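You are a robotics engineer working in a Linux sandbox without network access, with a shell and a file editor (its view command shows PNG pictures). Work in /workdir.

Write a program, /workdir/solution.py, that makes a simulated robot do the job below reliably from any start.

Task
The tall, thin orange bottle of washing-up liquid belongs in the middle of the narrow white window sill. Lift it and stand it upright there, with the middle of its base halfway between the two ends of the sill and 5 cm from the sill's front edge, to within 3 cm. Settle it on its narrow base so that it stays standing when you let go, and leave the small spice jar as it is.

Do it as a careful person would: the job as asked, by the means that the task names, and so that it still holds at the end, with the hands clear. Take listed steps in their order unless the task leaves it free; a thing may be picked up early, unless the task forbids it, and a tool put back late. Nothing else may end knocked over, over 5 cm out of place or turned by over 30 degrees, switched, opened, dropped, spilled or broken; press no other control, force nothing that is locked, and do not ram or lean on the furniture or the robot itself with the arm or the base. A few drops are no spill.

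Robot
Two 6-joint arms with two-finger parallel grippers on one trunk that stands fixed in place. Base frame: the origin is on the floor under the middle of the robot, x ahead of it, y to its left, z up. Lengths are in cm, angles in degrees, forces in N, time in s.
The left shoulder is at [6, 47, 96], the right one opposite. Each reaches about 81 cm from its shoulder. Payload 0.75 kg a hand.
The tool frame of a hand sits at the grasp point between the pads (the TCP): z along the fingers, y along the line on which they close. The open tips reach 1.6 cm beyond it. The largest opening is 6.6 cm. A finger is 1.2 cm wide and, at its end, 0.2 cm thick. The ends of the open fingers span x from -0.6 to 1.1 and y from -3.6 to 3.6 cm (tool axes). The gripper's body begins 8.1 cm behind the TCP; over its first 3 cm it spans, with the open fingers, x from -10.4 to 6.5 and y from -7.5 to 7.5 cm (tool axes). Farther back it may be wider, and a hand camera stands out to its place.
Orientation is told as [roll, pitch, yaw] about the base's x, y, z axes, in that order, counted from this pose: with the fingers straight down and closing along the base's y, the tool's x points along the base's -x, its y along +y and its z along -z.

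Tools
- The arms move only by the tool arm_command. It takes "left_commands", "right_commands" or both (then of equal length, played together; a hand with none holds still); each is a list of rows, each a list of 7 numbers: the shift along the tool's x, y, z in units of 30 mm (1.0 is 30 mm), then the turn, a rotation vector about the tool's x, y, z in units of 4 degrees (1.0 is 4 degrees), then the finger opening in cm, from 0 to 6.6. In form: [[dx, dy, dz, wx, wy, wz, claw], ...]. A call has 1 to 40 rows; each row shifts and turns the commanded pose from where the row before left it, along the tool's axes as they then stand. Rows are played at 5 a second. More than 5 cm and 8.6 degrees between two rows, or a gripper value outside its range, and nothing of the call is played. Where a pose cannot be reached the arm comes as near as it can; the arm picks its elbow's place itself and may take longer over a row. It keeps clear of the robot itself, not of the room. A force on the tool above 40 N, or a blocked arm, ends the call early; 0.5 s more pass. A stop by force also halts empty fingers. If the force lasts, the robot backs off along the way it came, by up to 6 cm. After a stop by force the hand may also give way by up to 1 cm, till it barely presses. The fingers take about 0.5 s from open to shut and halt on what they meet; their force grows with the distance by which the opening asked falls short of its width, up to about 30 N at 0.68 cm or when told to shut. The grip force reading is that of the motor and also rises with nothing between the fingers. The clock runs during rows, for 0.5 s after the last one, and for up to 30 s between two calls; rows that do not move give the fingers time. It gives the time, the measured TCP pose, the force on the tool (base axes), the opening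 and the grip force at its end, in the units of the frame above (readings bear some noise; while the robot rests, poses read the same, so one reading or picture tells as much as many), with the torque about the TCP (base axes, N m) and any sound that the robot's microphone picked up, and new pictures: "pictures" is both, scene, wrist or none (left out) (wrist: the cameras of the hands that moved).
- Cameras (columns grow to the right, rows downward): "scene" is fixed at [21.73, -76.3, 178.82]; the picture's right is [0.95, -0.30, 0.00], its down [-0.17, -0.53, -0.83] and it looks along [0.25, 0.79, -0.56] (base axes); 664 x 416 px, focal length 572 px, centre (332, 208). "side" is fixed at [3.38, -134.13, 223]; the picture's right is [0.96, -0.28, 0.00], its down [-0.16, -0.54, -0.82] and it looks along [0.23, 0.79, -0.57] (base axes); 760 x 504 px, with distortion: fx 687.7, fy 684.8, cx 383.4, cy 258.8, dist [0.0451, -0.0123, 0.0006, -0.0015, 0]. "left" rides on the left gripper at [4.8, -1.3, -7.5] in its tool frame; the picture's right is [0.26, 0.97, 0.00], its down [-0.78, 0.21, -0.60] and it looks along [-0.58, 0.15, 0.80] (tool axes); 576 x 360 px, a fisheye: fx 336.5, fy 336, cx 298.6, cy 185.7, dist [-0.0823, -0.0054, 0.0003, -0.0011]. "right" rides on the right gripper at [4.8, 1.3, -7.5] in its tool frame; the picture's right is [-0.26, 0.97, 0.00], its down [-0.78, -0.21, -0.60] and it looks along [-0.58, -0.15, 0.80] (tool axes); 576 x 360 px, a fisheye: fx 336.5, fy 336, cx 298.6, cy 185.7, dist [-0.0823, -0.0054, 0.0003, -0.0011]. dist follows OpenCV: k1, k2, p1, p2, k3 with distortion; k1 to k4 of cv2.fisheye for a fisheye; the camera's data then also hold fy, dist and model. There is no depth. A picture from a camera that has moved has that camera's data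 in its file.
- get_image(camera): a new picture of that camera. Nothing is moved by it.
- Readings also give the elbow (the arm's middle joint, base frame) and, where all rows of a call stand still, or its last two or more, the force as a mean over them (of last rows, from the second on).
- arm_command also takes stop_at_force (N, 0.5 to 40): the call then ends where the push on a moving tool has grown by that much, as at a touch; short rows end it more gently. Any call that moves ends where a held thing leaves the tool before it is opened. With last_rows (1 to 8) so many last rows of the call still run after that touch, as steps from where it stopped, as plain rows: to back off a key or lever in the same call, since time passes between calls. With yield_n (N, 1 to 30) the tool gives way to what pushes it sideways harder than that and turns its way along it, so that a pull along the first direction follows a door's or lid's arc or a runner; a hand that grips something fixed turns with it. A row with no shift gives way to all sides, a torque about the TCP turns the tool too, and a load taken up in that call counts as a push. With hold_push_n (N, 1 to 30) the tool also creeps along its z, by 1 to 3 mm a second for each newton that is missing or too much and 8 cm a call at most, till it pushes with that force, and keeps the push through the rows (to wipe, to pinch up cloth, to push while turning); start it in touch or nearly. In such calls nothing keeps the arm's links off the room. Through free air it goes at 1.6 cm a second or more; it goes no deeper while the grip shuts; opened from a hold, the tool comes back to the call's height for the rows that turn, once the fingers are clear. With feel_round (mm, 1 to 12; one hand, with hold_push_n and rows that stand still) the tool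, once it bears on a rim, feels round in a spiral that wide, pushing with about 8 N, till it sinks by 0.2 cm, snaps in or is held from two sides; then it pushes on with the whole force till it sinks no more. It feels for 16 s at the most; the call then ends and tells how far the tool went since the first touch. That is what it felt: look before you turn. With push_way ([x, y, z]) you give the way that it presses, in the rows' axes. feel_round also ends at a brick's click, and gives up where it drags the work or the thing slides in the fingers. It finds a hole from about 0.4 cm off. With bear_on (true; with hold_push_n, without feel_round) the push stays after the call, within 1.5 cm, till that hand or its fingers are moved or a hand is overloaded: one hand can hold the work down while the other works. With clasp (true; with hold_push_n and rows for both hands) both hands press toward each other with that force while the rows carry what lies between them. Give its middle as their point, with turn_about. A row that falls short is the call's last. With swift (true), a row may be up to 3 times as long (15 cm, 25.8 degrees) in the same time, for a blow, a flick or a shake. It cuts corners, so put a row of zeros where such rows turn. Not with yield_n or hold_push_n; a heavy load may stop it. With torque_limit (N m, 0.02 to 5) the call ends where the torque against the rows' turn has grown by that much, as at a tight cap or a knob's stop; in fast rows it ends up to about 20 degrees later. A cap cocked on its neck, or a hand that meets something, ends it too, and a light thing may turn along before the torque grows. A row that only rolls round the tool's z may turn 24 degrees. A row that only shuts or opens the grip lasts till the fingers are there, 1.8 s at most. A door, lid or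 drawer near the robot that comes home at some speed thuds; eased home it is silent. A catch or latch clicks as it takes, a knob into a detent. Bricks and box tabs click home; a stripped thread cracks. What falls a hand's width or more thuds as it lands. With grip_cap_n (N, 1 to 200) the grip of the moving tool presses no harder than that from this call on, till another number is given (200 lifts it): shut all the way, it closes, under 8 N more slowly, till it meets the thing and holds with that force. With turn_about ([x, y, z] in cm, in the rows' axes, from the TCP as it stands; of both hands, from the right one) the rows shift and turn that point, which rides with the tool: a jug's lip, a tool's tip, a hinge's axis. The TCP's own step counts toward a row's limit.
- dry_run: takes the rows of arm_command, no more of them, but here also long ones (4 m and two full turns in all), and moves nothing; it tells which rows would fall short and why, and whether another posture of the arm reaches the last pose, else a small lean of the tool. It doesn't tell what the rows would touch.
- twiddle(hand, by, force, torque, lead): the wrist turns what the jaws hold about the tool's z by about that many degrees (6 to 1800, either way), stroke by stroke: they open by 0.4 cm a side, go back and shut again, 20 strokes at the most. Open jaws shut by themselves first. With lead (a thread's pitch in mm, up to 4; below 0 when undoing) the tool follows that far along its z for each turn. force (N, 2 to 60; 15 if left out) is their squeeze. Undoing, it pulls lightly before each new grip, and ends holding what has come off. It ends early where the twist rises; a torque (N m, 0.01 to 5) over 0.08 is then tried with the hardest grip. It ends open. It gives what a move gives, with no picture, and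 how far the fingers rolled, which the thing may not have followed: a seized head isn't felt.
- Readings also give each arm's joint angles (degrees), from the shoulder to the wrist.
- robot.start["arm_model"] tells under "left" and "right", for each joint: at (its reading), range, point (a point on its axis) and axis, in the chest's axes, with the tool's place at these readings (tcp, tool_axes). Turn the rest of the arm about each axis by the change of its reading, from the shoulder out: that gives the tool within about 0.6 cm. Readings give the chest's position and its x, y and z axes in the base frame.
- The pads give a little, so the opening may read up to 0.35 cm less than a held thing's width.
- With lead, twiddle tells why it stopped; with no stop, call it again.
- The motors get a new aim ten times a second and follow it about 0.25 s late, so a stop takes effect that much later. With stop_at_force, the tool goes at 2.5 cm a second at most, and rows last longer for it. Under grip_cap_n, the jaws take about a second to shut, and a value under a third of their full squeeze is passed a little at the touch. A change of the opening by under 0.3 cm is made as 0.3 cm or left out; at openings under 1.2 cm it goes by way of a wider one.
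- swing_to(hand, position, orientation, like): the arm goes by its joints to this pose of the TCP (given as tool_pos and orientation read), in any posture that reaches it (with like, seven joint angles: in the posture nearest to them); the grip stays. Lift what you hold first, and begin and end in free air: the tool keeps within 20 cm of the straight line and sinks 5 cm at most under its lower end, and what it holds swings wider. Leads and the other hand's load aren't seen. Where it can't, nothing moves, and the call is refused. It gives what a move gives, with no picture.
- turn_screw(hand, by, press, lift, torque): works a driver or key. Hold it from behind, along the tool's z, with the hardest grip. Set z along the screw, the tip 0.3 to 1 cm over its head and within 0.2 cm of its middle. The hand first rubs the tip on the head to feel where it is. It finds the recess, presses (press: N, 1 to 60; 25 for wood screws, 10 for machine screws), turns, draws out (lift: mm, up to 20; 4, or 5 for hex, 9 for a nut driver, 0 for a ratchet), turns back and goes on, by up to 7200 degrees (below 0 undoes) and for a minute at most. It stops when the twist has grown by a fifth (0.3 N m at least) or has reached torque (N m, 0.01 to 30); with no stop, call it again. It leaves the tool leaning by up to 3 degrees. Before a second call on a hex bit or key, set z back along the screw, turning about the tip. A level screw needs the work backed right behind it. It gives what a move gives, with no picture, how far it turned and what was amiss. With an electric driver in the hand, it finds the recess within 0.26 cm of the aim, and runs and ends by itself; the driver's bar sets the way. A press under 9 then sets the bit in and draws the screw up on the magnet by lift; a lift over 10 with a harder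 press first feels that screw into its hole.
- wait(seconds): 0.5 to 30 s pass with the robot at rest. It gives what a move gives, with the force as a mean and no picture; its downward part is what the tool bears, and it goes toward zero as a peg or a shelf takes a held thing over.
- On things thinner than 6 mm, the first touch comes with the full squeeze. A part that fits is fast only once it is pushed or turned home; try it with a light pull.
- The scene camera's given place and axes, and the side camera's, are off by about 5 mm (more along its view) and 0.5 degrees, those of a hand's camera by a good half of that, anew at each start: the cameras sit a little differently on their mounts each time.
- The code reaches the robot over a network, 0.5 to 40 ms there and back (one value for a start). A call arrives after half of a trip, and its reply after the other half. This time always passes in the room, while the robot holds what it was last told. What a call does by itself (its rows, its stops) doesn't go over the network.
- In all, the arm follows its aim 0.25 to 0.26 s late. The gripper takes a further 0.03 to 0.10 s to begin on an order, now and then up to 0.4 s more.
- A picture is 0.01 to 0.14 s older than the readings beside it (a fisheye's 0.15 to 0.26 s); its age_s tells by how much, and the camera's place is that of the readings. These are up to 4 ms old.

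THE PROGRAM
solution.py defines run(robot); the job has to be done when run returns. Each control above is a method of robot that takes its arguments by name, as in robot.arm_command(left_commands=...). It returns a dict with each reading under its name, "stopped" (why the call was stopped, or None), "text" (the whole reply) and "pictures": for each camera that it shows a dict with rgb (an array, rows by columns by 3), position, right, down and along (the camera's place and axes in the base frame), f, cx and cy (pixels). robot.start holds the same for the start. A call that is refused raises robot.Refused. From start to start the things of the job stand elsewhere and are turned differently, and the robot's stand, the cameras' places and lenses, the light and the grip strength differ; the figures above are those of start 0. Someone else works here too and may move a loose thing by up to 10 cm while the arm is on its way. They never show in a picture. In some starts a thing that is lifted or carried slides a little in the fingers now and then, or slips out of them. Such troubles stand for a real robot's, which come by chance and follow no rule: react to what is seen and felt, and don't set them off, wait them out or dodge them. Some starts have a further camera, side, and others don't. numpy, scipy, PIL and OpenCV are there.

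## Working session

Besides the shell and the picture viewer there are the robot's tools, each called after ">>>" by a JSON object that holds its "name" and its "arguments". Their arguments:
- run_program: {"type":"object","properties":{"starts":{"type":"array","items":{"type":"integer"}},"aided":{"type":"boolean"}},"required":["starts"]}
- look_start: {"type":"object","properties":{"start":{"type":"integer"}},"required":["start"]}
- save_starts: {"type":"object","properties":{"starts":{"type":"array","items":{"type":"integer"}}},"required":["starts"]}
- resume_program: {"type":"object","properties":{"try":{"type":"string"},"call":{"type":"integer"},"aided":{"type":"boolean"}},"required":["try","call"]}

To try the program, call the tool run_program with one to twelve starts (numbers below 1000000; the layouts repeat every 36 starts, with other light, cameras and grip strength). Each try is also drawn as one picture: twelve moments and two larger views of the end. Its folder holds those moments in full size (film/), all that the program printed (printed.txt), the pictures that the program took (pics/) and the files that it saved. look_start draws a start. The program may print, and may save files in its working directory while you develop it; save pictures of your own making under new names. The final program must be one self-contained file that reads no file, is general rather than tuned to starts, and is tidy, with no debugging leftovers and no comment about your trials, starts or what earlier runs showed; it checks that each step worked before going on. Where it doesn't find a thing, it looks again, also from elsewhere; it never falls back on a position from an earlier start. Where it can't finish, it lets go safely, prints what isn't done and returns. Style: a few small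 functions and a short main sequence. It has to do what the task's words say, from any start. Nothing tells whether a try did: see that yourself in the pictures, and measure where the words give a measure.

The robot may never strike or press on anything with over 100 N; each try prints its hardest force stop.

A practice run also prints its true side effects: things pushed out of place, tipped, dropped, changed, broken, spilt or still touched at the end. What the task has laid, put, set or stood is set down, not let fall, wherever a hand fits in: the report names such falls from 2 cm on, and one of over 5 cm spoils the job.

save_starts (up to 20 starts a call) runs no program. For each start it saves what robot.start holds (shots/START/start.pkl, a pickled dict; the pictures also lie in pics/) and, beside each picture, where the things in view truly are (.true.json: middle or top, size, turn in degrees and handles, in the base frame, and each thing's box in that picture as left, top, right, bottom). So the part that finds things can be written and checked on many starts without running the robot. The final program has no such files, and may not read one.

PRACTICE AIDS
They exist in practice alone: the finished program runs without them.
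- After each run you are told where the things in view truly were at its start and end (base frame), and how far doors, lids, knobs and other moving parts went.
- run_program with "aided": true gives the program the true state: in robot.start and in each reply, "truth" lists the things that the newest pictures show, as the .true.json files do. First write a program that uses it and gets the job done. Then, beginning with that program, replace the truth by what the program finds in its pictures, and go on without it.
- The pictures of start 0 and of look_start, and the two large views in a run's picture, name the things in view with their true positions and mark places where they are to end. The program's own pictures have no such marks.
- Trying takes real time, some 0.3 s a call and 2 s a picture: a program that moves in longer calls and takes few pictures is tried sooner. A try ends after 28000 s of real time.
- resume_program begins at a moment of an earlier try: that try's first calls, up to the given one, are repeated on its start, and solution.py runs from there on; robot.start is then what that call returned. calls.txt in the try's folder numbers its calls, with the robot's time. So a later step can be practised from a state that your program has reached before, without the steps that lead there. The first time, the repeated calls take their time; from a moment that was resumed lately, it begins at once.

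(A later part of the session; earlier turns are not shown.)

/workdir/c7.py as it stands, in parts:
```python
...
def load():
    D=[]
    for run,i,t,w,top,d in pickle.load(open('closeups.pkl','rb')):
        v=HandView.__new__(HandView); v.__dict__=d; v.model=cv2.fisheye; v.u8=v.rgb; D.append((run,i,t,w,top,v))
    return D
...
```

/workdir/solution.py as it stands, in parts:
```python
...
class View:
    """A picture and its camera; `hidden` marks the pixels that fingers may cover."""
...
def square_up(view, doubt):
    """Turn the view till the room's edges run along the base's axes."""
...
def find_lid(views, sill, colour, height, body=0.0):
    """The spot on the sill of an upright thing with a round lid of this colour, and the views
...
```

>>> {"name": "run_program", "arguments": {"starts": [1452,1489,1526,1563,1600,1637,1674,1711,1748,1785,1822,1859]}}

```text
start 1452: the program ran to its end; ended at 130 s after 102 calls; force stops 0; side effects: none; picture: runs/024_start1452/film.png
truly, at the start (base frame, cm): washing-up liquid middle [39.2, 11.7, 114.1], turned -8.0 degrees; fourth window sill top [40.0, -20.0, 103.0], turned -90.0 degrees; second window handle middle [42.9, -24.4, 142.7], turned to 0.0 degrees (shut 0.0, open 90.0)
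truly, at the end (base frame, cm): washing-up liquid middle [39.9, -19.1, 114.1], turned -28.0 degrees; fourth window sill top [40.0, -20.0, 103.0], turned -90.0 degrees; lid middle [39.9, -19.1, 124.4], turned -28.0 degrees; lid middle [38.0, 20.3, 112.4], turned 90.0 degrees; spice jar middle [38.0, 20.3, 108.0], turned 90.0 degrees; second window handle middle [42.9, -24.4, 142.7], turned to 0.0 degrees (shut 0.0, open 90.0)
truly, parts that move: second window handle turns from 0 (shut) to 90 (open) degrees: 0 at the start, 0 to 0 on the way, 0 at the end
Done: the bottle stands 1.3 cm from its place.

start 1489: the program ran to its end; ended at 117 s after 93 calls; force stops 0; side effects: none; picture: runs/024_start1489/film.png
truly, at the start (base frame, cm): washing-up liquid middle [42.1, 10.0, 114.1], turned -173.0 degrees; fourth window sill top [40.0, -10.0, 103.0], turned -90.0 degrees; lid middle [38.0, 28.1, 112.4], turned 90.0 degrees; spice jar middle [38.0, 28.1, 108.0], turned 90.0 degrees; lid middle [42.1, 10.0, 124.4], turned -173.0 degrees; second window handle middle [42.9, -14.4, 142.7], turned to 0.0 degrees (shut 0.0, open 90.0)
truly, at the end (base frame, cm): washing-up liquid middle [40.0, -9.6, 114.1], turned 172.0 degrees; fourth window sill top [40.0, -10.0, 103.0], turned -90.0 degrees; lid middle [38.0, 28.1, 112.4], turned 90.0 degrees; spice jar middle [38.0, 28.1, 108.0], turned 90.0 degrees; lid middle [40.0, -9.6, 124.4], turned 172.0 degrees; second window handle middle [42.9, -14.4, 142.7], turned to 0.0 degrees (shut 0.0, open 90.0)
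truly, parts that move: second window handle turns from 0 (shut) to 90 (open) degrees: 0 at the start, 0 to 0 on the way, 0 at the end
Done: the bottle stands 1.1 cm from its place.

start 1526: the program ran to its end; ended at 243 s after 200 calls; force stops 0; side effects: none; picture: runs/024_start1526/film.png
truly, at the start (base frame, cm): washing-up liquid middle [42.4, 13.4, 114.1], turned 137.0 degrees; fourth window sill top [45.0, -15.0, 103.0], turned -90.0 degrees; lid middle [43.0, 26.9, 112.4], turned 90.0 degrees; spice jar middle [43.0, 26.9, 108.0], turned 90.0 degrees; lid middle [42.4, 13.4, 124.4], turned 137.0 degrees; second window handle middle [47.9, -19.4, 142.7], turned to 0.0 degrees (shut 0.0, open 90.0)
truly, at the end (base frame, cm): washing-up liquid middle [44.4, -15.1, 114.1], turned 119.0 degrees; fourth window sill top [45.0, -15.0, 103.0], turned -90.0 degrees; lid middle [43.0, 26.9, 112.4], turned 90.0 degrees; spice jar middle [43.0, 26.9, 108.0], turned 90.0 degrees; lid middle [44.4, -15.1, 124.4], turned 119.0 degrees; second window handle middle [47.9, -19.4, 142.7], turned to 0.0 degrees (shut 0.0, open 90.0)
truly, parts that move: second window handle turns from 0 (shut) to 90 (open) degrees: 0 at the start, 0 to 0 on the way, 0 at the end
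Starting over: the bottle is not held by its neck.
Done: the bottle stands 1.1 cm from its place.

start 1563: the program ran to its end; ended at 112 s after 88 calls; force stops 0; side effects: none; picture: runs/024_start1563/film.png
truly, at the start (base frame, cm): washing-up liquid middle [46.3, 6.2, 114.1], turned -131.0 degrees; fourth window sill top [45.0, -5.0, 103.0], turned -90.0 degrees; spice jar middle [43.0, 29.4, 108.0], turned 90.0 degrees; lid middle [46.3, 6.2, 124.4], turned -131.0 degrees
truly, at the end (base frame, cm): washing-up liquid middle [44.3, -5.4, 114.1], turned -138.0 degrees; fourth window sill top [45.0, -5.0, 103.0], turned -90.0 degrees; lid middle [43.0, 29.4, 112.4], turned 90.0 degrees; spice jar middle [43.0, 29.4, 108.0], turned 90.0 degrees; lid middle [44.3, -5.4, 124.5], turned -138.0 degrees
truly, parts that move: second window handle turns from 0 (shut) to 90 (open) degrees: 0 at the start, 0 to 0 on the way, 0 at the end
Done: the bottle stands 0.6 cm from its place.

start 1600: the program ran to its end; ended at 189 s after 148 calls; force stops 0; side effects: none; picture: runs/024_start1600/film.png
truly, at the start (base frame, cm): washing-up liquid middle [49.3, 31.3, 114.1], turned 23.0 degrees; fourth window sill top [45.0, -10.0, 103.0], turned -90.0 degrees; lid middle [43.0, 44.6, 112.4], turned 90.0 degrees; spice jar middle [43.0, 44.6, 108.0], turned 90.0 degrees; lid middle [49.3, 31.3, 124.4], turned 23.0 degrees
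truly, at the end (base frame, cm): washing-up liquid middle [43.3, -9.7, 114.1], turned -23.0 degrees; fourth window sill top [45.0, -10.0, 103.0], turned -90.0 degrees; lid middle [43.0, 44.6, 112.4], turned 90.0 degrees; spice jar middle [43.0, 44.6, 108.0], turned 90.0 degrees; lid middle [43.3, -9.7, 124.4], turned -23.0 degrees; second window handle middle [47.9, -14.4, 142.7], turned to 0.0 degrees (shut 0.0, open 90.0)
truly, parts that move: second window handle turns from 0 (shut) to 90 (open) degrees: 0 at the start, 0 to 0 on the way, 0 at the end
Starting over: the bottle is not held by its neck.
Done: the bottle stands 0.9 cm from its place.

start 1637: the program ran to its end; ended at 259 s after 212 calls; force stops 0; side effects: none; picture: runs/024_start1637/film.png
truly, at the start (base frame, cm): washing-up liquid middle [40.0, 26.1, 114.1], turned 31.0 degrees; fourth window sill top [40.0, -15.0, 103.0], turned -90.0 degrees; lid middle [38.0, 34.9, 112.4], turned 90.0 degrees; spice jar middle [38.0, 34.9, 108.0], turned 90.0 degrees; lid middle [40.0, 26.1, 124.4], turned 31.0 degrees; second window handle middle [42.9, -19.4, 142.7], turned to 0.0 degrees (shut 0.0, open 90.0)
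truly, at the end (base frame, cm): washing-up liquid middle [39.3, -14.4, 114.1], turned 0.0 degrees; fourth window sill top [40.0, -15.0, 103.0], turned -90.0 degrees; lid middle [38.0, 34.9, 112.4], turned 90.0 degrees; spice jar middle [38.0, 34.9, 108.0], turned 90.0 degrees; lid middle [39.3, -14.4, 124.5], turned 0.0 degrees; second window handle middle [42.9, -19.4, 142.7], turned to 0.0 degrees (shut 0.0, open 90.0)
truly, parts that move: second window handle turns from 0 (shut) to 90 (open) degrees: 0 at the start, 0 to 0 on the way, 0 at the end
Done: the bottle stands 0.7 cm from its place.

start 1674: the program ran to its end; ended at 118 s after 93 calls; force stops 0; side effects: none; picture: runs/024_start1674/film.png
truly, at the start (base frame, cm): washing-up liquid middle [42.8, -0.7, 114.1], turned 58.0 degrees; fourth window sill top [45.0, -10.0, 103.0], turned -90.0 degrees; lid middle [43.0, 26.1, 112.4], turned 90.0 degrees; spice jar middle [43.0, 26.1, 108.0], turned 90.0 degrees
truly, at the end (base frame, cm): washing-up liquid middle [43.8, -10.0, 114.1], turned 51.0 degrees; fourth window sill top [45.0, -10.0, 103.0], turned -90.0 degrees; lid middle [43.0, 26.1, 112.4], turned 90.0 degrees; spice jar middle [43.0, 26.1, 108.0], turned 90.0 degrees; lid middle [43.8, -10.0, 124.4], turned 51.0 degrees; second window handle middle [47.9, -14.4, 142.7], turned to 0.0 degrees (shut 0.0, open 90.0)
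truly, parts that move: second window handle turns from 0 (shut) to 90 (open) degrees: 0 at the start, 0 to 0 on the way, 0 at the end
Done: the bottle stands 0.2 cm from its place.

start 1711: the program ran to its end; ended at 191 s after 159 calls; force stops 0; side effects: none; picture: runs/024_start1711/film.png
truly, at the start (base frame, cm): washing-up liquid middle [39.7, 13.8, 114.1], turned 58.0 degrees; fourth window sill top [40.0, -15.0, 103.0], turned -90.0 degrees; lid middle [38.0, 39.5, 112.4], turned 90.0 degrees; spice jar middle [38.0, 39.5, 108.0], turned 90.0 degrees; lid middle [39.7, 13.8, 124.4], turned 58.0 degrees; second window handle middle [42.9, -19.4, 142.7], turned to 0.0 degrees (shut 0.0, open 90.0)
truly, at the end (base frame, cm): washing-up liquid middle [39.5, -15.0, 114.1], turned 31.0 degrees; fourth window sill top [40.0, -15.0, 103.0], turned -90.0 degrees; lid middle [38.0, 39.5, 112.4], turned 90.0 degrees; lid middle [39.5, -15.0, 124.4], turned 31.0 degrees; spice jar middle [38.0, 39.5, 108.0], turned 90.0 degrees; second window handle middle [42.9, -19.4, 142.7], turned to 0.0 degrees (shut 0.0, open 90.0)
truly, parts that move: second window handle turns from 0 (shut) to 90 (open) degrees: 0 at the start, 0 to 0 on the way, 0 at the end
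Done: the bottle stands 0.3 cm from its place.

start 1748: the program ran to its end; ended at 118 s after 96 calls; force stops 0; side effects: none; picture: runs/024_start1748/film.png
truly, at the start (base frame, cm): washing-up liquid middle [48.2, 6.6, 114.1], turned -86.0 degrees; fourth window sill top [45.0, -5.0, 103.0], turned -90.0 degrees; lid middle [43.0, 36.2, 112.4], turned 90.0 degrees; spice jar middle [43.0, 36.2, 108.0], turned 90.0 degrees; lid middle [48.2, 6.6, 124.4], turned -86.0 degrees
truly, at the end (base frame, cm): washing-up liquid middle [44.4, -4.2, 114.1], turned -93.0 degrees; fourth window sill top [45.0, -5.0, 103.0], turned -90.0 degrees; lid middle [43.0, 36.2, 112.4], turned 90.0 degrees; spice jar middle [43.0, 36.2, 108.0], turned 90.0 degrees; lid middle [44.4, -4.2, 124.4], turned -93.0 degrees
truly, parts that move: second window handle turns from 0 (shut) to 90 (open) degrees: 0 at the start, 0 to 0 on the way, 0 at the end
Done: the bottle stands 0.4 cm from its place.

start 1785: the program ran to its end; ended at 118 s after 93 calls; force stops 0; side effects: none; picture: runs/024_start1785/film.png
truly, at the start (base frame, cm): washing-up liquid middle [45.7, -4.4, 114.1], turned 74.0 degrees; fourth window sill top [40.0, -10.0, 103.0], turned -90.0 degrees; lid middle [38.0, 27.6, 112.4], turned 90.0 degrees; spice jar middle [38.0, 27.6, 108.0], turned 90.0 degrees; second window handle middle [42.9, -14.4, 142.7], turned to 0.0 degrees (shut 0.0, open 90.0)
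truly, at the end (base frame, cm): washing-up liquid middle [39.4, -10.2, 114.1], turned 66.0 degrees; fourth window sill top [40.0, -10.0, 103.0], turned -90.0 degrees; lid middle [38.0, 27.6, 112.4], turned 90.0 degrees; spice jar middle [38.0, 27.6, 108.0], turned 90.0 degrees; lid middle [39.4, -10.2, 124.4], turned 66.0 degrees; second window handle middle [42.9, -14.4, 142.7], turned to 0.0 degrees (shut 0.0, open 90.0)
truly, parts that move: second window handle turns from 0 (shut) to 90 (open) degrees: 0 at the start, 0 to 0 on the way, 0 at the end
Done: the bottle stands 0.2 cm from its place.

start 1822: the program ran to its end; ended at 116 s after 91 calls; force stops 0; side effects: none; picture: runs/024_start1822/film.png
truly, at the start (base frame, cm): washing-up liquid middle [37.8, -1.5, 114.1], turned 98.0 degrees; fourth window sill top [40.0, -10.0, 103.0], turned -90.0 degrees; lid middle [38.0, 20.3, 112.4], turned 90.0 degrees; spice jar middle [38.0, 20.3, 108.0], turned 90.0 degrees; second window handle middle [42.9, -14.4, 142.7], turned to 0.0 degrees (shut 0.0, open 90.0)
truly, at the end (base frame, cm): washing-up liquid middle [39.9, -10.5, 114.1], turned 87.0 degrees; fourth window sill top [40.0, -10.0, 103.0], turned -90.0 degrees; lid middle [38.0, 20.3, 112.4], turned 90.0 degrees; spice jar middle [38.0, 20.3, 108.0], turned 90.0 degrees; lid middle [39.9, -10.5, 124.4], turned 87.0 degrees; second window handle middle [42.9, -14.4, 142.7], turned to 0.0 degrees (shut 0.0, open 90.0)
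truly, parts that move: second window handle turns from 0 (shut) to 90 (open) degrees: 0 at the start, 0 to 0 on the way, 0 at the end
Done: the bottle stands 0.1 cm from its place.

start 1859: the program ran to its end; ended at 116 s after 95 calls; force stops 0; side effects: none; picture: runs/024_start1859/film.png
truly, at the start (base frame, cm): washing-up liquid middle [48.2, 7.4, 114.1], turned 163.0 degrees; fourth window sill top [45.0, -5.0, 103.0], turned -90.0 degrees; lid middle [43.0, 27.0, 112.4], turned 90.0 degrees; spice jar middle [43.0, 27.0, 108.0], turned 90.0 degrees; lid middle [48.2, 7.4, 124.4], turned 163.0 degrees
truly, at the end (base frame, cm): washing-up liquid middle [44.9, -5.1, 114.1], turned 152.0 degrees; fourth window sill top [45.0, -5.0, 103.0], turned -90.0 degrees; lid middle [43.0, 27.0, 112.4], turned 90.0 degrees; spice jar middle [43.0, 27.0, 108.0], turned 90.0 degrees; lid middle [44.9, -5.1, 124.4], turned 152.0 degrees; second window handle middle [47.9, -9.4, 142.7], turned to 0.0 degrees (shut 0.0, open 90.0)
truly, parts that move: second window handle turns from 0 (shut) to 90 (open) degrees: 0 at the start, 0 to 0 on the way, 0 at the end
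Done: the bottle stands 0.6 cm from its place.
```

>>> {"name": "run_program", "arguments": {"starts": [1896,1933,1970,2007,2044,2081,2118,2155,2192,2229,2266,2303]}}

```text
start 1896: the program ran to its end; ended at 184 s after 152 calls; force stops 0; side effects: none; picture: runs/025_start1896/film.png
truly, at the start (base frame, cm): washing-up liquid middle [48.5, 8.7, 114.1], turned 103.0 degrees; fourth window sill top [50.0, -20.0, 103.0], turned -90.0 degrees; lid middle [48.0, 39.1, 112.4], turned 90.0 degrees; spice jar middle [48.0, 39.1, 108.0], turned 90.0 degrees; second window handle middle [52.9, -24.4, 142.7], turned to 0.0 degrees (shut 0.0, open 90.0); lid middle [48.5, 8.7, 124.4], turned 103.0 degrees
truly, at the end (base frame, cm): washing-up liquid middle [49.3, -19.7, 114.1], turned 82.0 degrees; fourth window sill top [50.0, -20.0, 103.0], turned -90.0 degrees; lid middle [49.3, -19.7, 124.4], turned 82.0 degrees; lid middle [48.0, 39.1, 112.4], turned 90.0 degrees; spice jar middle [48.0, 39.1, 108.0], turned 90.0 degrees; second window handle middle [52.9, -24.4, 142.7], turned to 0.0 degrees (shut 0.0, open 90.0)
truly, parts that move: second window handle turns from 0 (shut) to 90 (open) degrees: 0 at the start, 0 to 0 on the way, 0 at the end
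Done: the bottle stands 0.4 cm from its place.

start 1933: the program ran to its end; ended at 115 s after 88 calls; force stops 0; side effects: none; picture: runs/025_start1933/film.png
truly, at the start (base frame, cm): washing-up liquid middle [43.9, 7.3, 114.1], turned 127.0 degrees; lid middle [43.0, 22.0, 112.4], turned 90.0 degrees; spice jar middle [43.0, 22.0, 108.0], turned 90.0 degrees; lid middle [43.9, 7.3, 124.4], turned 127.0 degrees
truly, at the end (base frame, cm): washing-up liquid middle [43.8, -5.7, 114.1], turned 119.0 degrees; fourth window sill top [45.0, -5.0, 103.0], turned -90.0 degrees; lid middle [43.0, 22.0, 112.4], turned 90.0 degrees; spice jar middle [43.0, 22.0, 108.0], turned 90.0 degrees; lid middle [43.8, -5.7, 124.5], turned 119.0 degrees
truly, parts that move: second window handle turns from 0 (shut) to 90 (open) degrees: 0 at the start, 0 to 0 on the way, 0 at the end
Done: the bottle stands 0.7 cm from its place.

start 1970: the program ran to its end; ended at 119 s after 96 calls; force stops 0; side effects: none; picture: runs/025_start1970/film.png
truly, at the start (base frame, cm): washing-up liquid middle [40.5, -0.9, 114.1], turned 61.0 degrees; fourth window sill top [40.0, -15.0, 103.0], turned -90.0 degrees; lid middle [38.0, 20.4, 112.4], turned 90.0 degrees; spice jar middle [38.0, 20.4, 108.0], turned 90.0 degrees; second window handle middle [42.9, -19.4, 142.7], turned to 0.0 degrees (shut 0.0, open 90.0); lid middle [40.5, -0.9, 124.4], turned 61.0 degrees
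truly, at the end (base frame, cm): washing-up liquid middle [39.3, -15.1, 114.1], turned 52.0 degrees; fourth window sill top [40.0, -15.0, 103.0], turned -90.0 degrees; lid middle [38.0, 20.4, 112.4], turned 90.0 degrees; lid middle [39.3, -15.1, 124.4], turned 52.0 degrees; spice jar middle [38.0, 20.4, 108.0], turned 90.0 degrees; second window handle middle [42.9, -19.4, 142.7], turned to 0.0 degrees (shut 0.0, open 90.0)
truly, parts that move: second window handle turns from 0 (shut) to 90 (open) degrees: 0 at the start, 0 to 0 on the way, 0 at the end
Done: the bottle stands 0.5 cm from its place.

start 2007: the program ran to its end; ended at 191 s after 156 calls; force stops 0; side effects: none; picture: runs/025_start2007/film.png
truly, at the start (base frame, cm): washing-up liquid middle [48.3, 17.6, 114.1], turned 104.0 degrees; fourth window sill top [45.0, -15.0, 103.0], turned -90.0 degrees; lid middle [42.7, 47.1, 112.4], turned 89.0 degrees; spice jar middle [42.7, 47.1, 108.0], turned 89.0 degrees; lid middle [48.3, 17.6, 124.4], turned 104.0 degrees; second window handle middle [47.9, -19.4, 142.7], turned to 0.0 degrees (shut 0.0, open 90.0)
truly, at the end (base frame, cm): washing-up liquid middle [44.0, -14.5, 114.1], turned 69.0 degrees; fourth window sill top [45.0, -15.0, 103.0], turned -90.0 degrees; lid middle [44.0, -14.5, 124.4], turned 69.0 degrees; lid middle [42.7, 47.1, 112.4], turned 89.0 degrees; spice jar middle [42.7, 47.1, 108.0], turned 89.0 degrees; second window handle middle [47.9, -19.4, 142.7], turned to 0.0 degrees (shut 0.0, open 90.0)
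truly, parts that move: second window handle turns from 0 (shut) to 90 (open) degrees: 0 at the start, 0 to 0 on the way, 0 at the end
Done: the bottle stands 0.9 cm from its place.

start 2044: the program ran to its end; ended at 120 s after 95 calls; force stops 0; side effects: none; picture: runs/025_start2044/film.png
truly, at the start (base frame, cm): washing-up liquid middle [49.7, -4.1, 114.1], turned 36.0 degrees; fourth window sill top [45.0, -10.0, 103.0], turned -90.0 degrees; lid middle [43.0, 27.7, 112.4], turned 90.0 degrees; spice jar middle [43.0, 27.7, 108.0], turned 90.0 degrees
truly, at the end (base frame, cm): washing-up liquid middle [44.0, -10.7, 114.1], turned 27.0 degrees; fourth window sill top [45.0, -10.0, 103.0], turned -90.0 degrees; lid middle [43.0, 27.7, 112.4], turned 90.0 degrees; spice jar middle [43.0, 27.7, 108.0], turned 90.0 degrees; lid middle [44.0, -10.7, 124.4], turned 27.0 degrees; second window handle middle [47.9, -14.4, 142.7], turned to 0.0 degrees (shut 0.0, open 90.0)
truly, parts that move: second window handle turns from 0 (shut) to 90 (open) degrees: 0 at the start, 0 to 0 on the way, 0 at the end
Done: the bottle stands 1.1 cm from its place.

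start 2081: the program ran to its end; ended at 119 s after 94 calls; force stops 0; side effects: none; picture: runs/025_start2081/film.png
truly, at the start (base frame, cm): washing-up liquid middle [42.7, 14.5, 114.1], turned 104.0 degrees; fourth window sill top [45.0, -10.0, 103.0], turned -90.0 degrees; lid middle [43.0, 45.8, 112.4], turned 90.0 degrees; spice jar middle [43.0, 45.8, 108.0], turned 90.0 degrees; lid middle [42.7, 14.5, 124.4], turned 104.0 degrees
truly, at the end (base frame, cm): washing-up liquid middle [43.0, -10.4, 114.1], turned 82.0 degrees; fourth window sill top [45.0, -10.0, 103.0], turned -90.0 degrees; lid middle [43.0, 45.8, 112.4], turned 90.0 degrees; spice jar middle [43.0, 45.8, 108.0], turned 90.0 degrees; lid middle [43.0, -10.4, 124.4], turned 82.0 degrees; second window handle middle [47.9, -14.4, 142.7], turned to 0.0 degrees (shut 0.0, open 90.0)
truly, parts that move: second window handle turns from 0 (shut) to 90 (open) degrees: 0 at the start, 0 to 0 on the way, 0 at the end
Done: the bottle stands 0.9 cm from its place.

start 2118: the program ran to its end; ended at 126 s after 100 calls; force stops 0; side effects: none; picture: runs/025_start2118/film.png
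truly, at the start (base frame, cm): washing-up liquid middle [44.0, 5.8, 114.1], turned -160.0 degrees; fourth window sill top [45.0, -15.0, 103.0], turned -90.0 degrees; lid middle [43.0, 35.3, 112.4], turned 90.0 degrees; spice jar middle [43.0, 35.3, 108.0], turned 90.0 degrees; second window handle middle [47.9, -19.4, 142.7], turned to 0.0 degrees (shut 0.0, open 90.0); lid middle [44.0, 5.8, 124.4], turned -160.0 degrees
truly, at the end (base frame, cm): washing-up liquid middle [44.1, -15.0, 114.1], turned -175.0 degrees; fourth window sill top [45.0, -15.0, 103.0], turned -90.0 degrees; lid middle [43.0, 35.3, 112.4], turned 90.0 degrees; lid middle [44.1, -15.0, 124.4], turned -175.0 degrees; spice jar middle [43.0, 35.3, 108.0], turned 90.0 degrees; second window handle middle [47.9, -19.4, 142.7], turned to 0.0 degrees (shut 0.0, open 90.0)
truly, parts that move: second window handle turns from 0 (shut) to 90 (open) degrees: 0 at the start, 0 to 0 on the way, 0 at the end
Done: the bottle stands 0.7 cm from its place.

start 2155: the program ran to its end; ended at 131 s after 106 calls; force stops 0; side effects: none; picture: runs/025_start2155/film.png
truly, at the start (base frame, cm): washing-up liquid middle [42.5, 19.9, 114.1], turned 8.0 degrees; fourth window sill top [40.0, -5.0, 103.0], turned -90.0 degrees; lid middle [38.0, 33.4, 112.4], turned 90.0 degrees; spice jar middle [38.0, 33.4, 108.0], turned 90.0 degrees; lid middle [42.5, 19.9, 124.4], turned 8.0 degrees
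truly, at the end (base frame, cm): washing-up liquid middle [39.0, -4.9, 114.1], turned -14.0 degrees; fourth window sill top [40.0, -5.0, 103.0], turned -90.0 degrees; lid middle [38.0, 33.4, 112.4], turned 90.0 degrees; spice jar middle [38.0, 33.4, 108.0], turned 90.0 degrees; lid middle [39.0, -4.9, 124.4], turned -14.0 degrees; second window handle middle [42.9, -9.4, 142.7], turned to 0.0 degrees (shut 0.0, open 90.0)
truly, parts that move: second window handle turns from 0 (shut) to 90 (open) degrees: 0 at the start, 0 to 0 on the way, 0 at the end
Done: the bottle stands 0.2 cm from its place.

start 2192: the program ran to its end; ended at 118 s after 93 calls; force stops 0; side effects: none; picture: runs/025_start2192/film.png
truly, at the start (base frame, cm): washing-up liquid middle [42.4, -4.0, 114.1], turned -74.0 degrees; fourth window sill top [45.0, -10.0, 103.0], turned -90.0 degrees; lid middle [43.0, 26.1, 112.4], turned 90.0 degrees; spice jar middle [43.0, 26.1, 108.0], turned 90.0 degrees
truly, at the end (base frame, cm): washing-up liquid middle [44.0, -9.7, 114.1], turned -83.0 degrees; fourth window sill top [45.0, -10.0, 103.0], turned -90.0 degrees; lid middle [43.0, 26.1, 112.4], turned 90.0 degrees; spice jar middle [43.0, 26.1, 108.0], turned 90.0 degrees; lid middle [44.0, -9.7, 124.4], turned -83.0 degrees; second window handle middle [47.9, -14.4, 142.7], turned to 0.0 degrees (shut 0.0, open 90.0)
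truly, parts that move: second window handle turns from 0 (shut) to 90 (open) degrees: 0 at the start, 0 to 0 on the way, 0 at the end
Done: the bottle stands 0.6 cm from its place.

start 2229: the program ran to its end; ended at 187 s after 154 calls; force stops 0; side effects: none; picture: runs/025_start2229/film.png
truly, at the start (base frame, cm): washing-up liquid middle [45.4, 11.3, 114.1], turned 97.0 degrees; fourth window sill top [45.0, -25.0, 103.0], turned -90.0 degrees; lid middle [43.0, 25.5, 112.4], turned 90.0 degrees; spice jar middle [43.0, 25.5, 108.0], turned 90.0 degrees; second window handle middle [47.9, -29.4, 142.7], turned to 0.0 degrees (shut 0.0, open 90.0); lid middle [45.4, 11.3, 124.4], turned 97.0 degrees
truly, at the end (base frame, cm): washing-up liquid middle [44.1, -24.3, 114.1], turned 60.0 degrees; fourth window sill top [45.0, -25.0, 103.0], turned -90.0 degrees; lid middle [44.1, -24.3, 124.4], turned 60.0 degrees; lid middle [43.0, 25.5, 112.4], turned 90.0 degrees; spice jar middle [43.0, 25.5, 108.0], turned 90.0 degrees; second window handle middle [47.9, -29.4, 142.7], turned to 0.0 degrees (shut 0.0, open 90.0)
truly, parts that move: second window handle turns from 0 (shut) to 90 (open) degrees: 0 at the start, 0 to 0 on the way, 0 at the end
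Done: the bottle stands 0.7 cm from its place.

start 2266: the program ran to its end; ended at 121 s after 93 calls; force stops 0; side effects: none; picture: runs/025_start2266/film.png
truly, at the start (base frame, cm): washing-up liquid middle [40.2, 12.2, 114.1], turned -133.0 degrees; fourth window sill top [40.0, -10.0, 103.0], turned -90.0 degrees; lid middle [38.0, 26.9, 112.4], turned 90.0 degrees; spice jar middle [38.0, 26.9, 108.0], turned 90.0 degrees; lid middle [40.2, 12.2, 124.4], turned -133.0 degrees; second window handle middle [42.9, -14.4, 142.7], turned to 0.0 degrees (shut 0.0, open 90.0)
truly, at the end (base frame, cm): washing-up liquid middle [39.3, -10.0, 114.1], turned -147.0 degrees; fourth window sill top [40.0, -10.0, 103.0], turned -90.0 degrees; lid middle [38.0, 26.9, 112.4], turned 90.0 degrees; spice jar middle [38.0, 26.9, 108.0], turned 90.0 degrees; lid middle [39.3, -10.0, 124.4], turned -147.0 degrees; second window handle middle [42.9, -14.4, 142.7], turned to 0.0 degrees (shut 0.0, open 90.0)
truly, parts that move: second window handle turns from 0 (shut) to 90 (open) degrees: 0 at the start, 0 to 0 on the way, 0 at the end
Done: the bottle stands 0.1 cm from its place.

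start 2303: the program ran to its end; ended at 122 s after 93 calls; force stops 0; side effects: none; picture: runs/025_start2303/film.png
truly, at the start (base frame, cm): washing-up liquid middle [40.0, 13.7, 114.1], turned -108.0 degrees; fourth window sill top [40.0, -10.0, 103.0], turned -90.0 degrees; lid middle [38.0, 42.8, 112.4], turned 90.0 degrees; spice jar middle [38.0, 42.8, 108.0], turned 90.0 degrees; lid middle [40.0, 13.7, 124.4], turned -108.0 degrees; second window handle middle [42.9, -14.4, 142.7], turned to 0.0 degrees (shut 0.0, open 90.0)
truly, at the end (base frame, cm): washing-up liquid middle [39.1, -10.3, 114.1], turned -125.0 degrees; fourth window sill top [40.0, -10.0, 103.0], turned -90.0 degrees; lid middle [38.0, 42.8, 112.4], turned 90.0 degrees; spice jar middle [38.0, 42.8, 108.0], turned 90.0 degrees; lid middle [39.1, -10.3, 124.4], turned -125.0 degrees; second window handle middle [42.9, -14.4, 142.7], turned to 0.0 degrees (shut 0.0, open 90.0)
truly, parts that move: second window handle turns from 0 (shut) to 90 (open) degrees: 0 at the start, 0 to 0 on the way, 0 at the end
Done: the bottle stands 0.3 cm from its place.
```

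```bash
cd /workdir && cat > rounds.py <<'E'
import sys,glob,json,os,numpy as np
from PIL import Image
sys.path.insert(0,'.')
import solution as S
SILL={1156:(34,-10),1193:(39,-10),1637:(34,-15),1304:(49,-5),1267:(39,-10),1526:(39,-15),1600:(39,-10)}
for s,(x,y) in SILL.items():
    d=glob.glob(f'runs/02[345]_start{s}')[0]
    fs=sorted(glob.glob(d+'/pics/*.png'))
    names=[os.path.basename(f)[4:-4] for f in fs]
    out=[]
    for i,n in enumerate(names):
        if n=='scene' and i>10 and names[i-2:i]==['left','right']:
            grp=fs[i-2:i+(2 if i+1<len(names) and names[i+1]=='side' else 1)]
            vs=[]
            for f in grp:
                p=json.load(open(f[:-4]+'.json')); p['rgb']=np.array(Image.open(f).convert('RGB'))
                vs.append(S.square_up(S.View(p),0.06 if p.get('model')=='fisheye' else 0.012))
            b,seen=S.find_lid(vs,np.array([x,y,103.]),S.orange,S.BOTTLE_HEIGHT,body=8)
            out.append('(%.1f, %.1f)'%(b[0]-x,b[1]))
    print(s,'goal (5.0, %d):'%y,' -> '.join(out))
E
python3 rounds.py; md5sum solution.py
```

```text
1156 goal (5.0, -10): (7.6, 32.2) -> (7.2, -8.1) -> (5.4, -9.9)
1193 goal (5.0, -10): (3.6, 43.5) -> (3.5, 43.7) -> (3.6, -10.4) -> (5.4, -10.1)
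1637 goal (5.0, -15): (5.6, 26.4) -> (5.8, 26.1) -> (4.7, -0.3) -> (4.9, -17.2) -> (5.5, -15.1)
1304 goal (5.0, -5): (8.0, 17.6) -> (4.6, 6.3) -> (4.7, 0.7) -> (4.9, -4.9)
1267 goal (5.0, -10): (7.7, 24.6) -> (7.4, 24.2) -> (8.5, 23.4) -> (5.4, -9.4)
1526 goal (5.0, -15): (3.3, 12.4) -> (3.4, 13.3) -> (4.3, 0.9) -> (4.4, 0.6) -> (5.4, -14.8)
1600 goal (5.0, -10): (10.0, 30.3) -> (10.5, 30.0) -> (3.7, -10.5)
cf018b0b6f9a45058b1fd181716ad833  solution.py
```

View /workdir/runs/023_start1304/film.png

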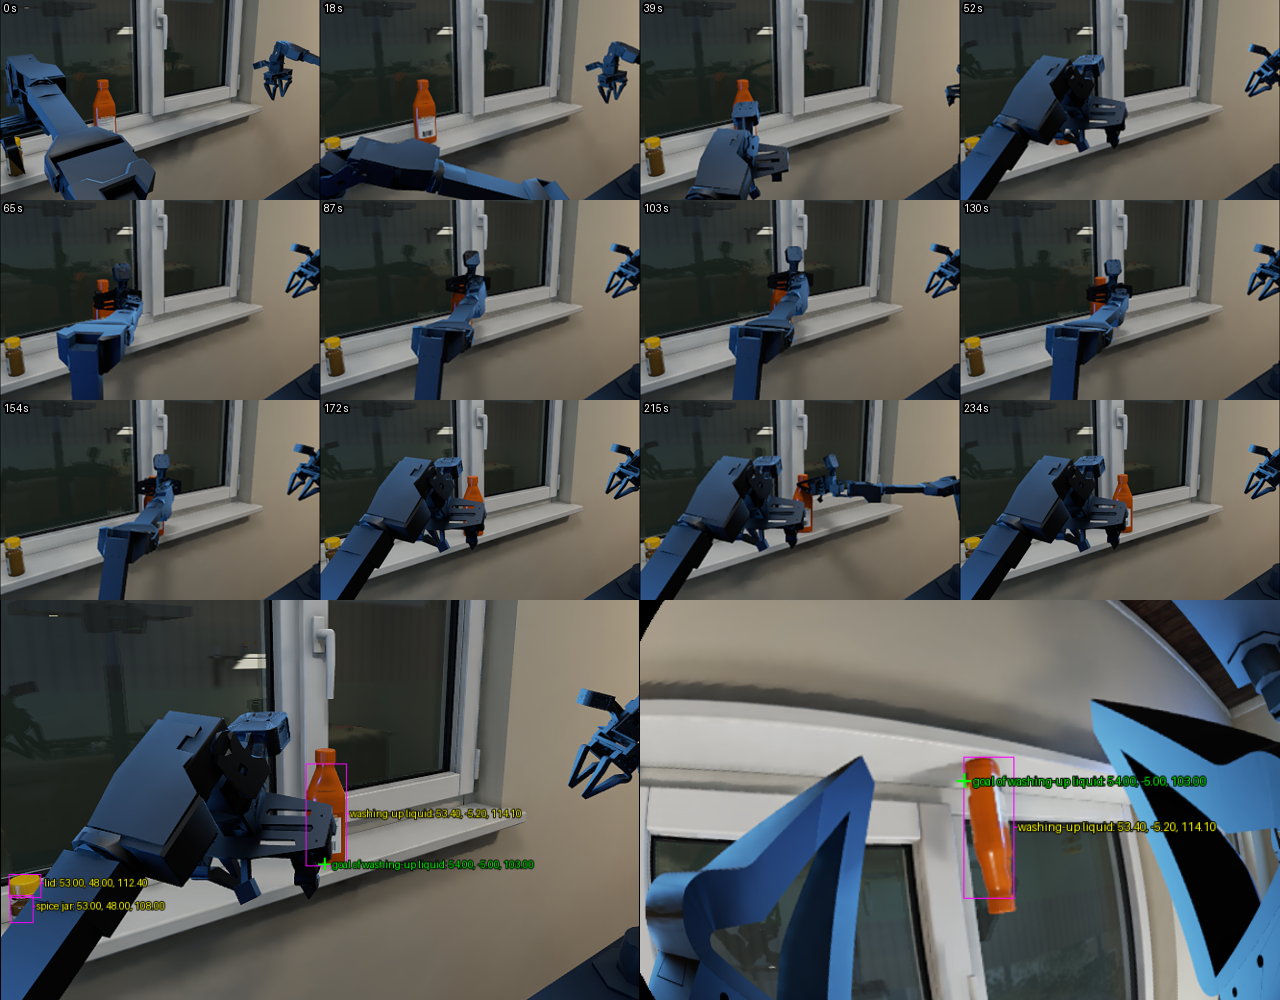

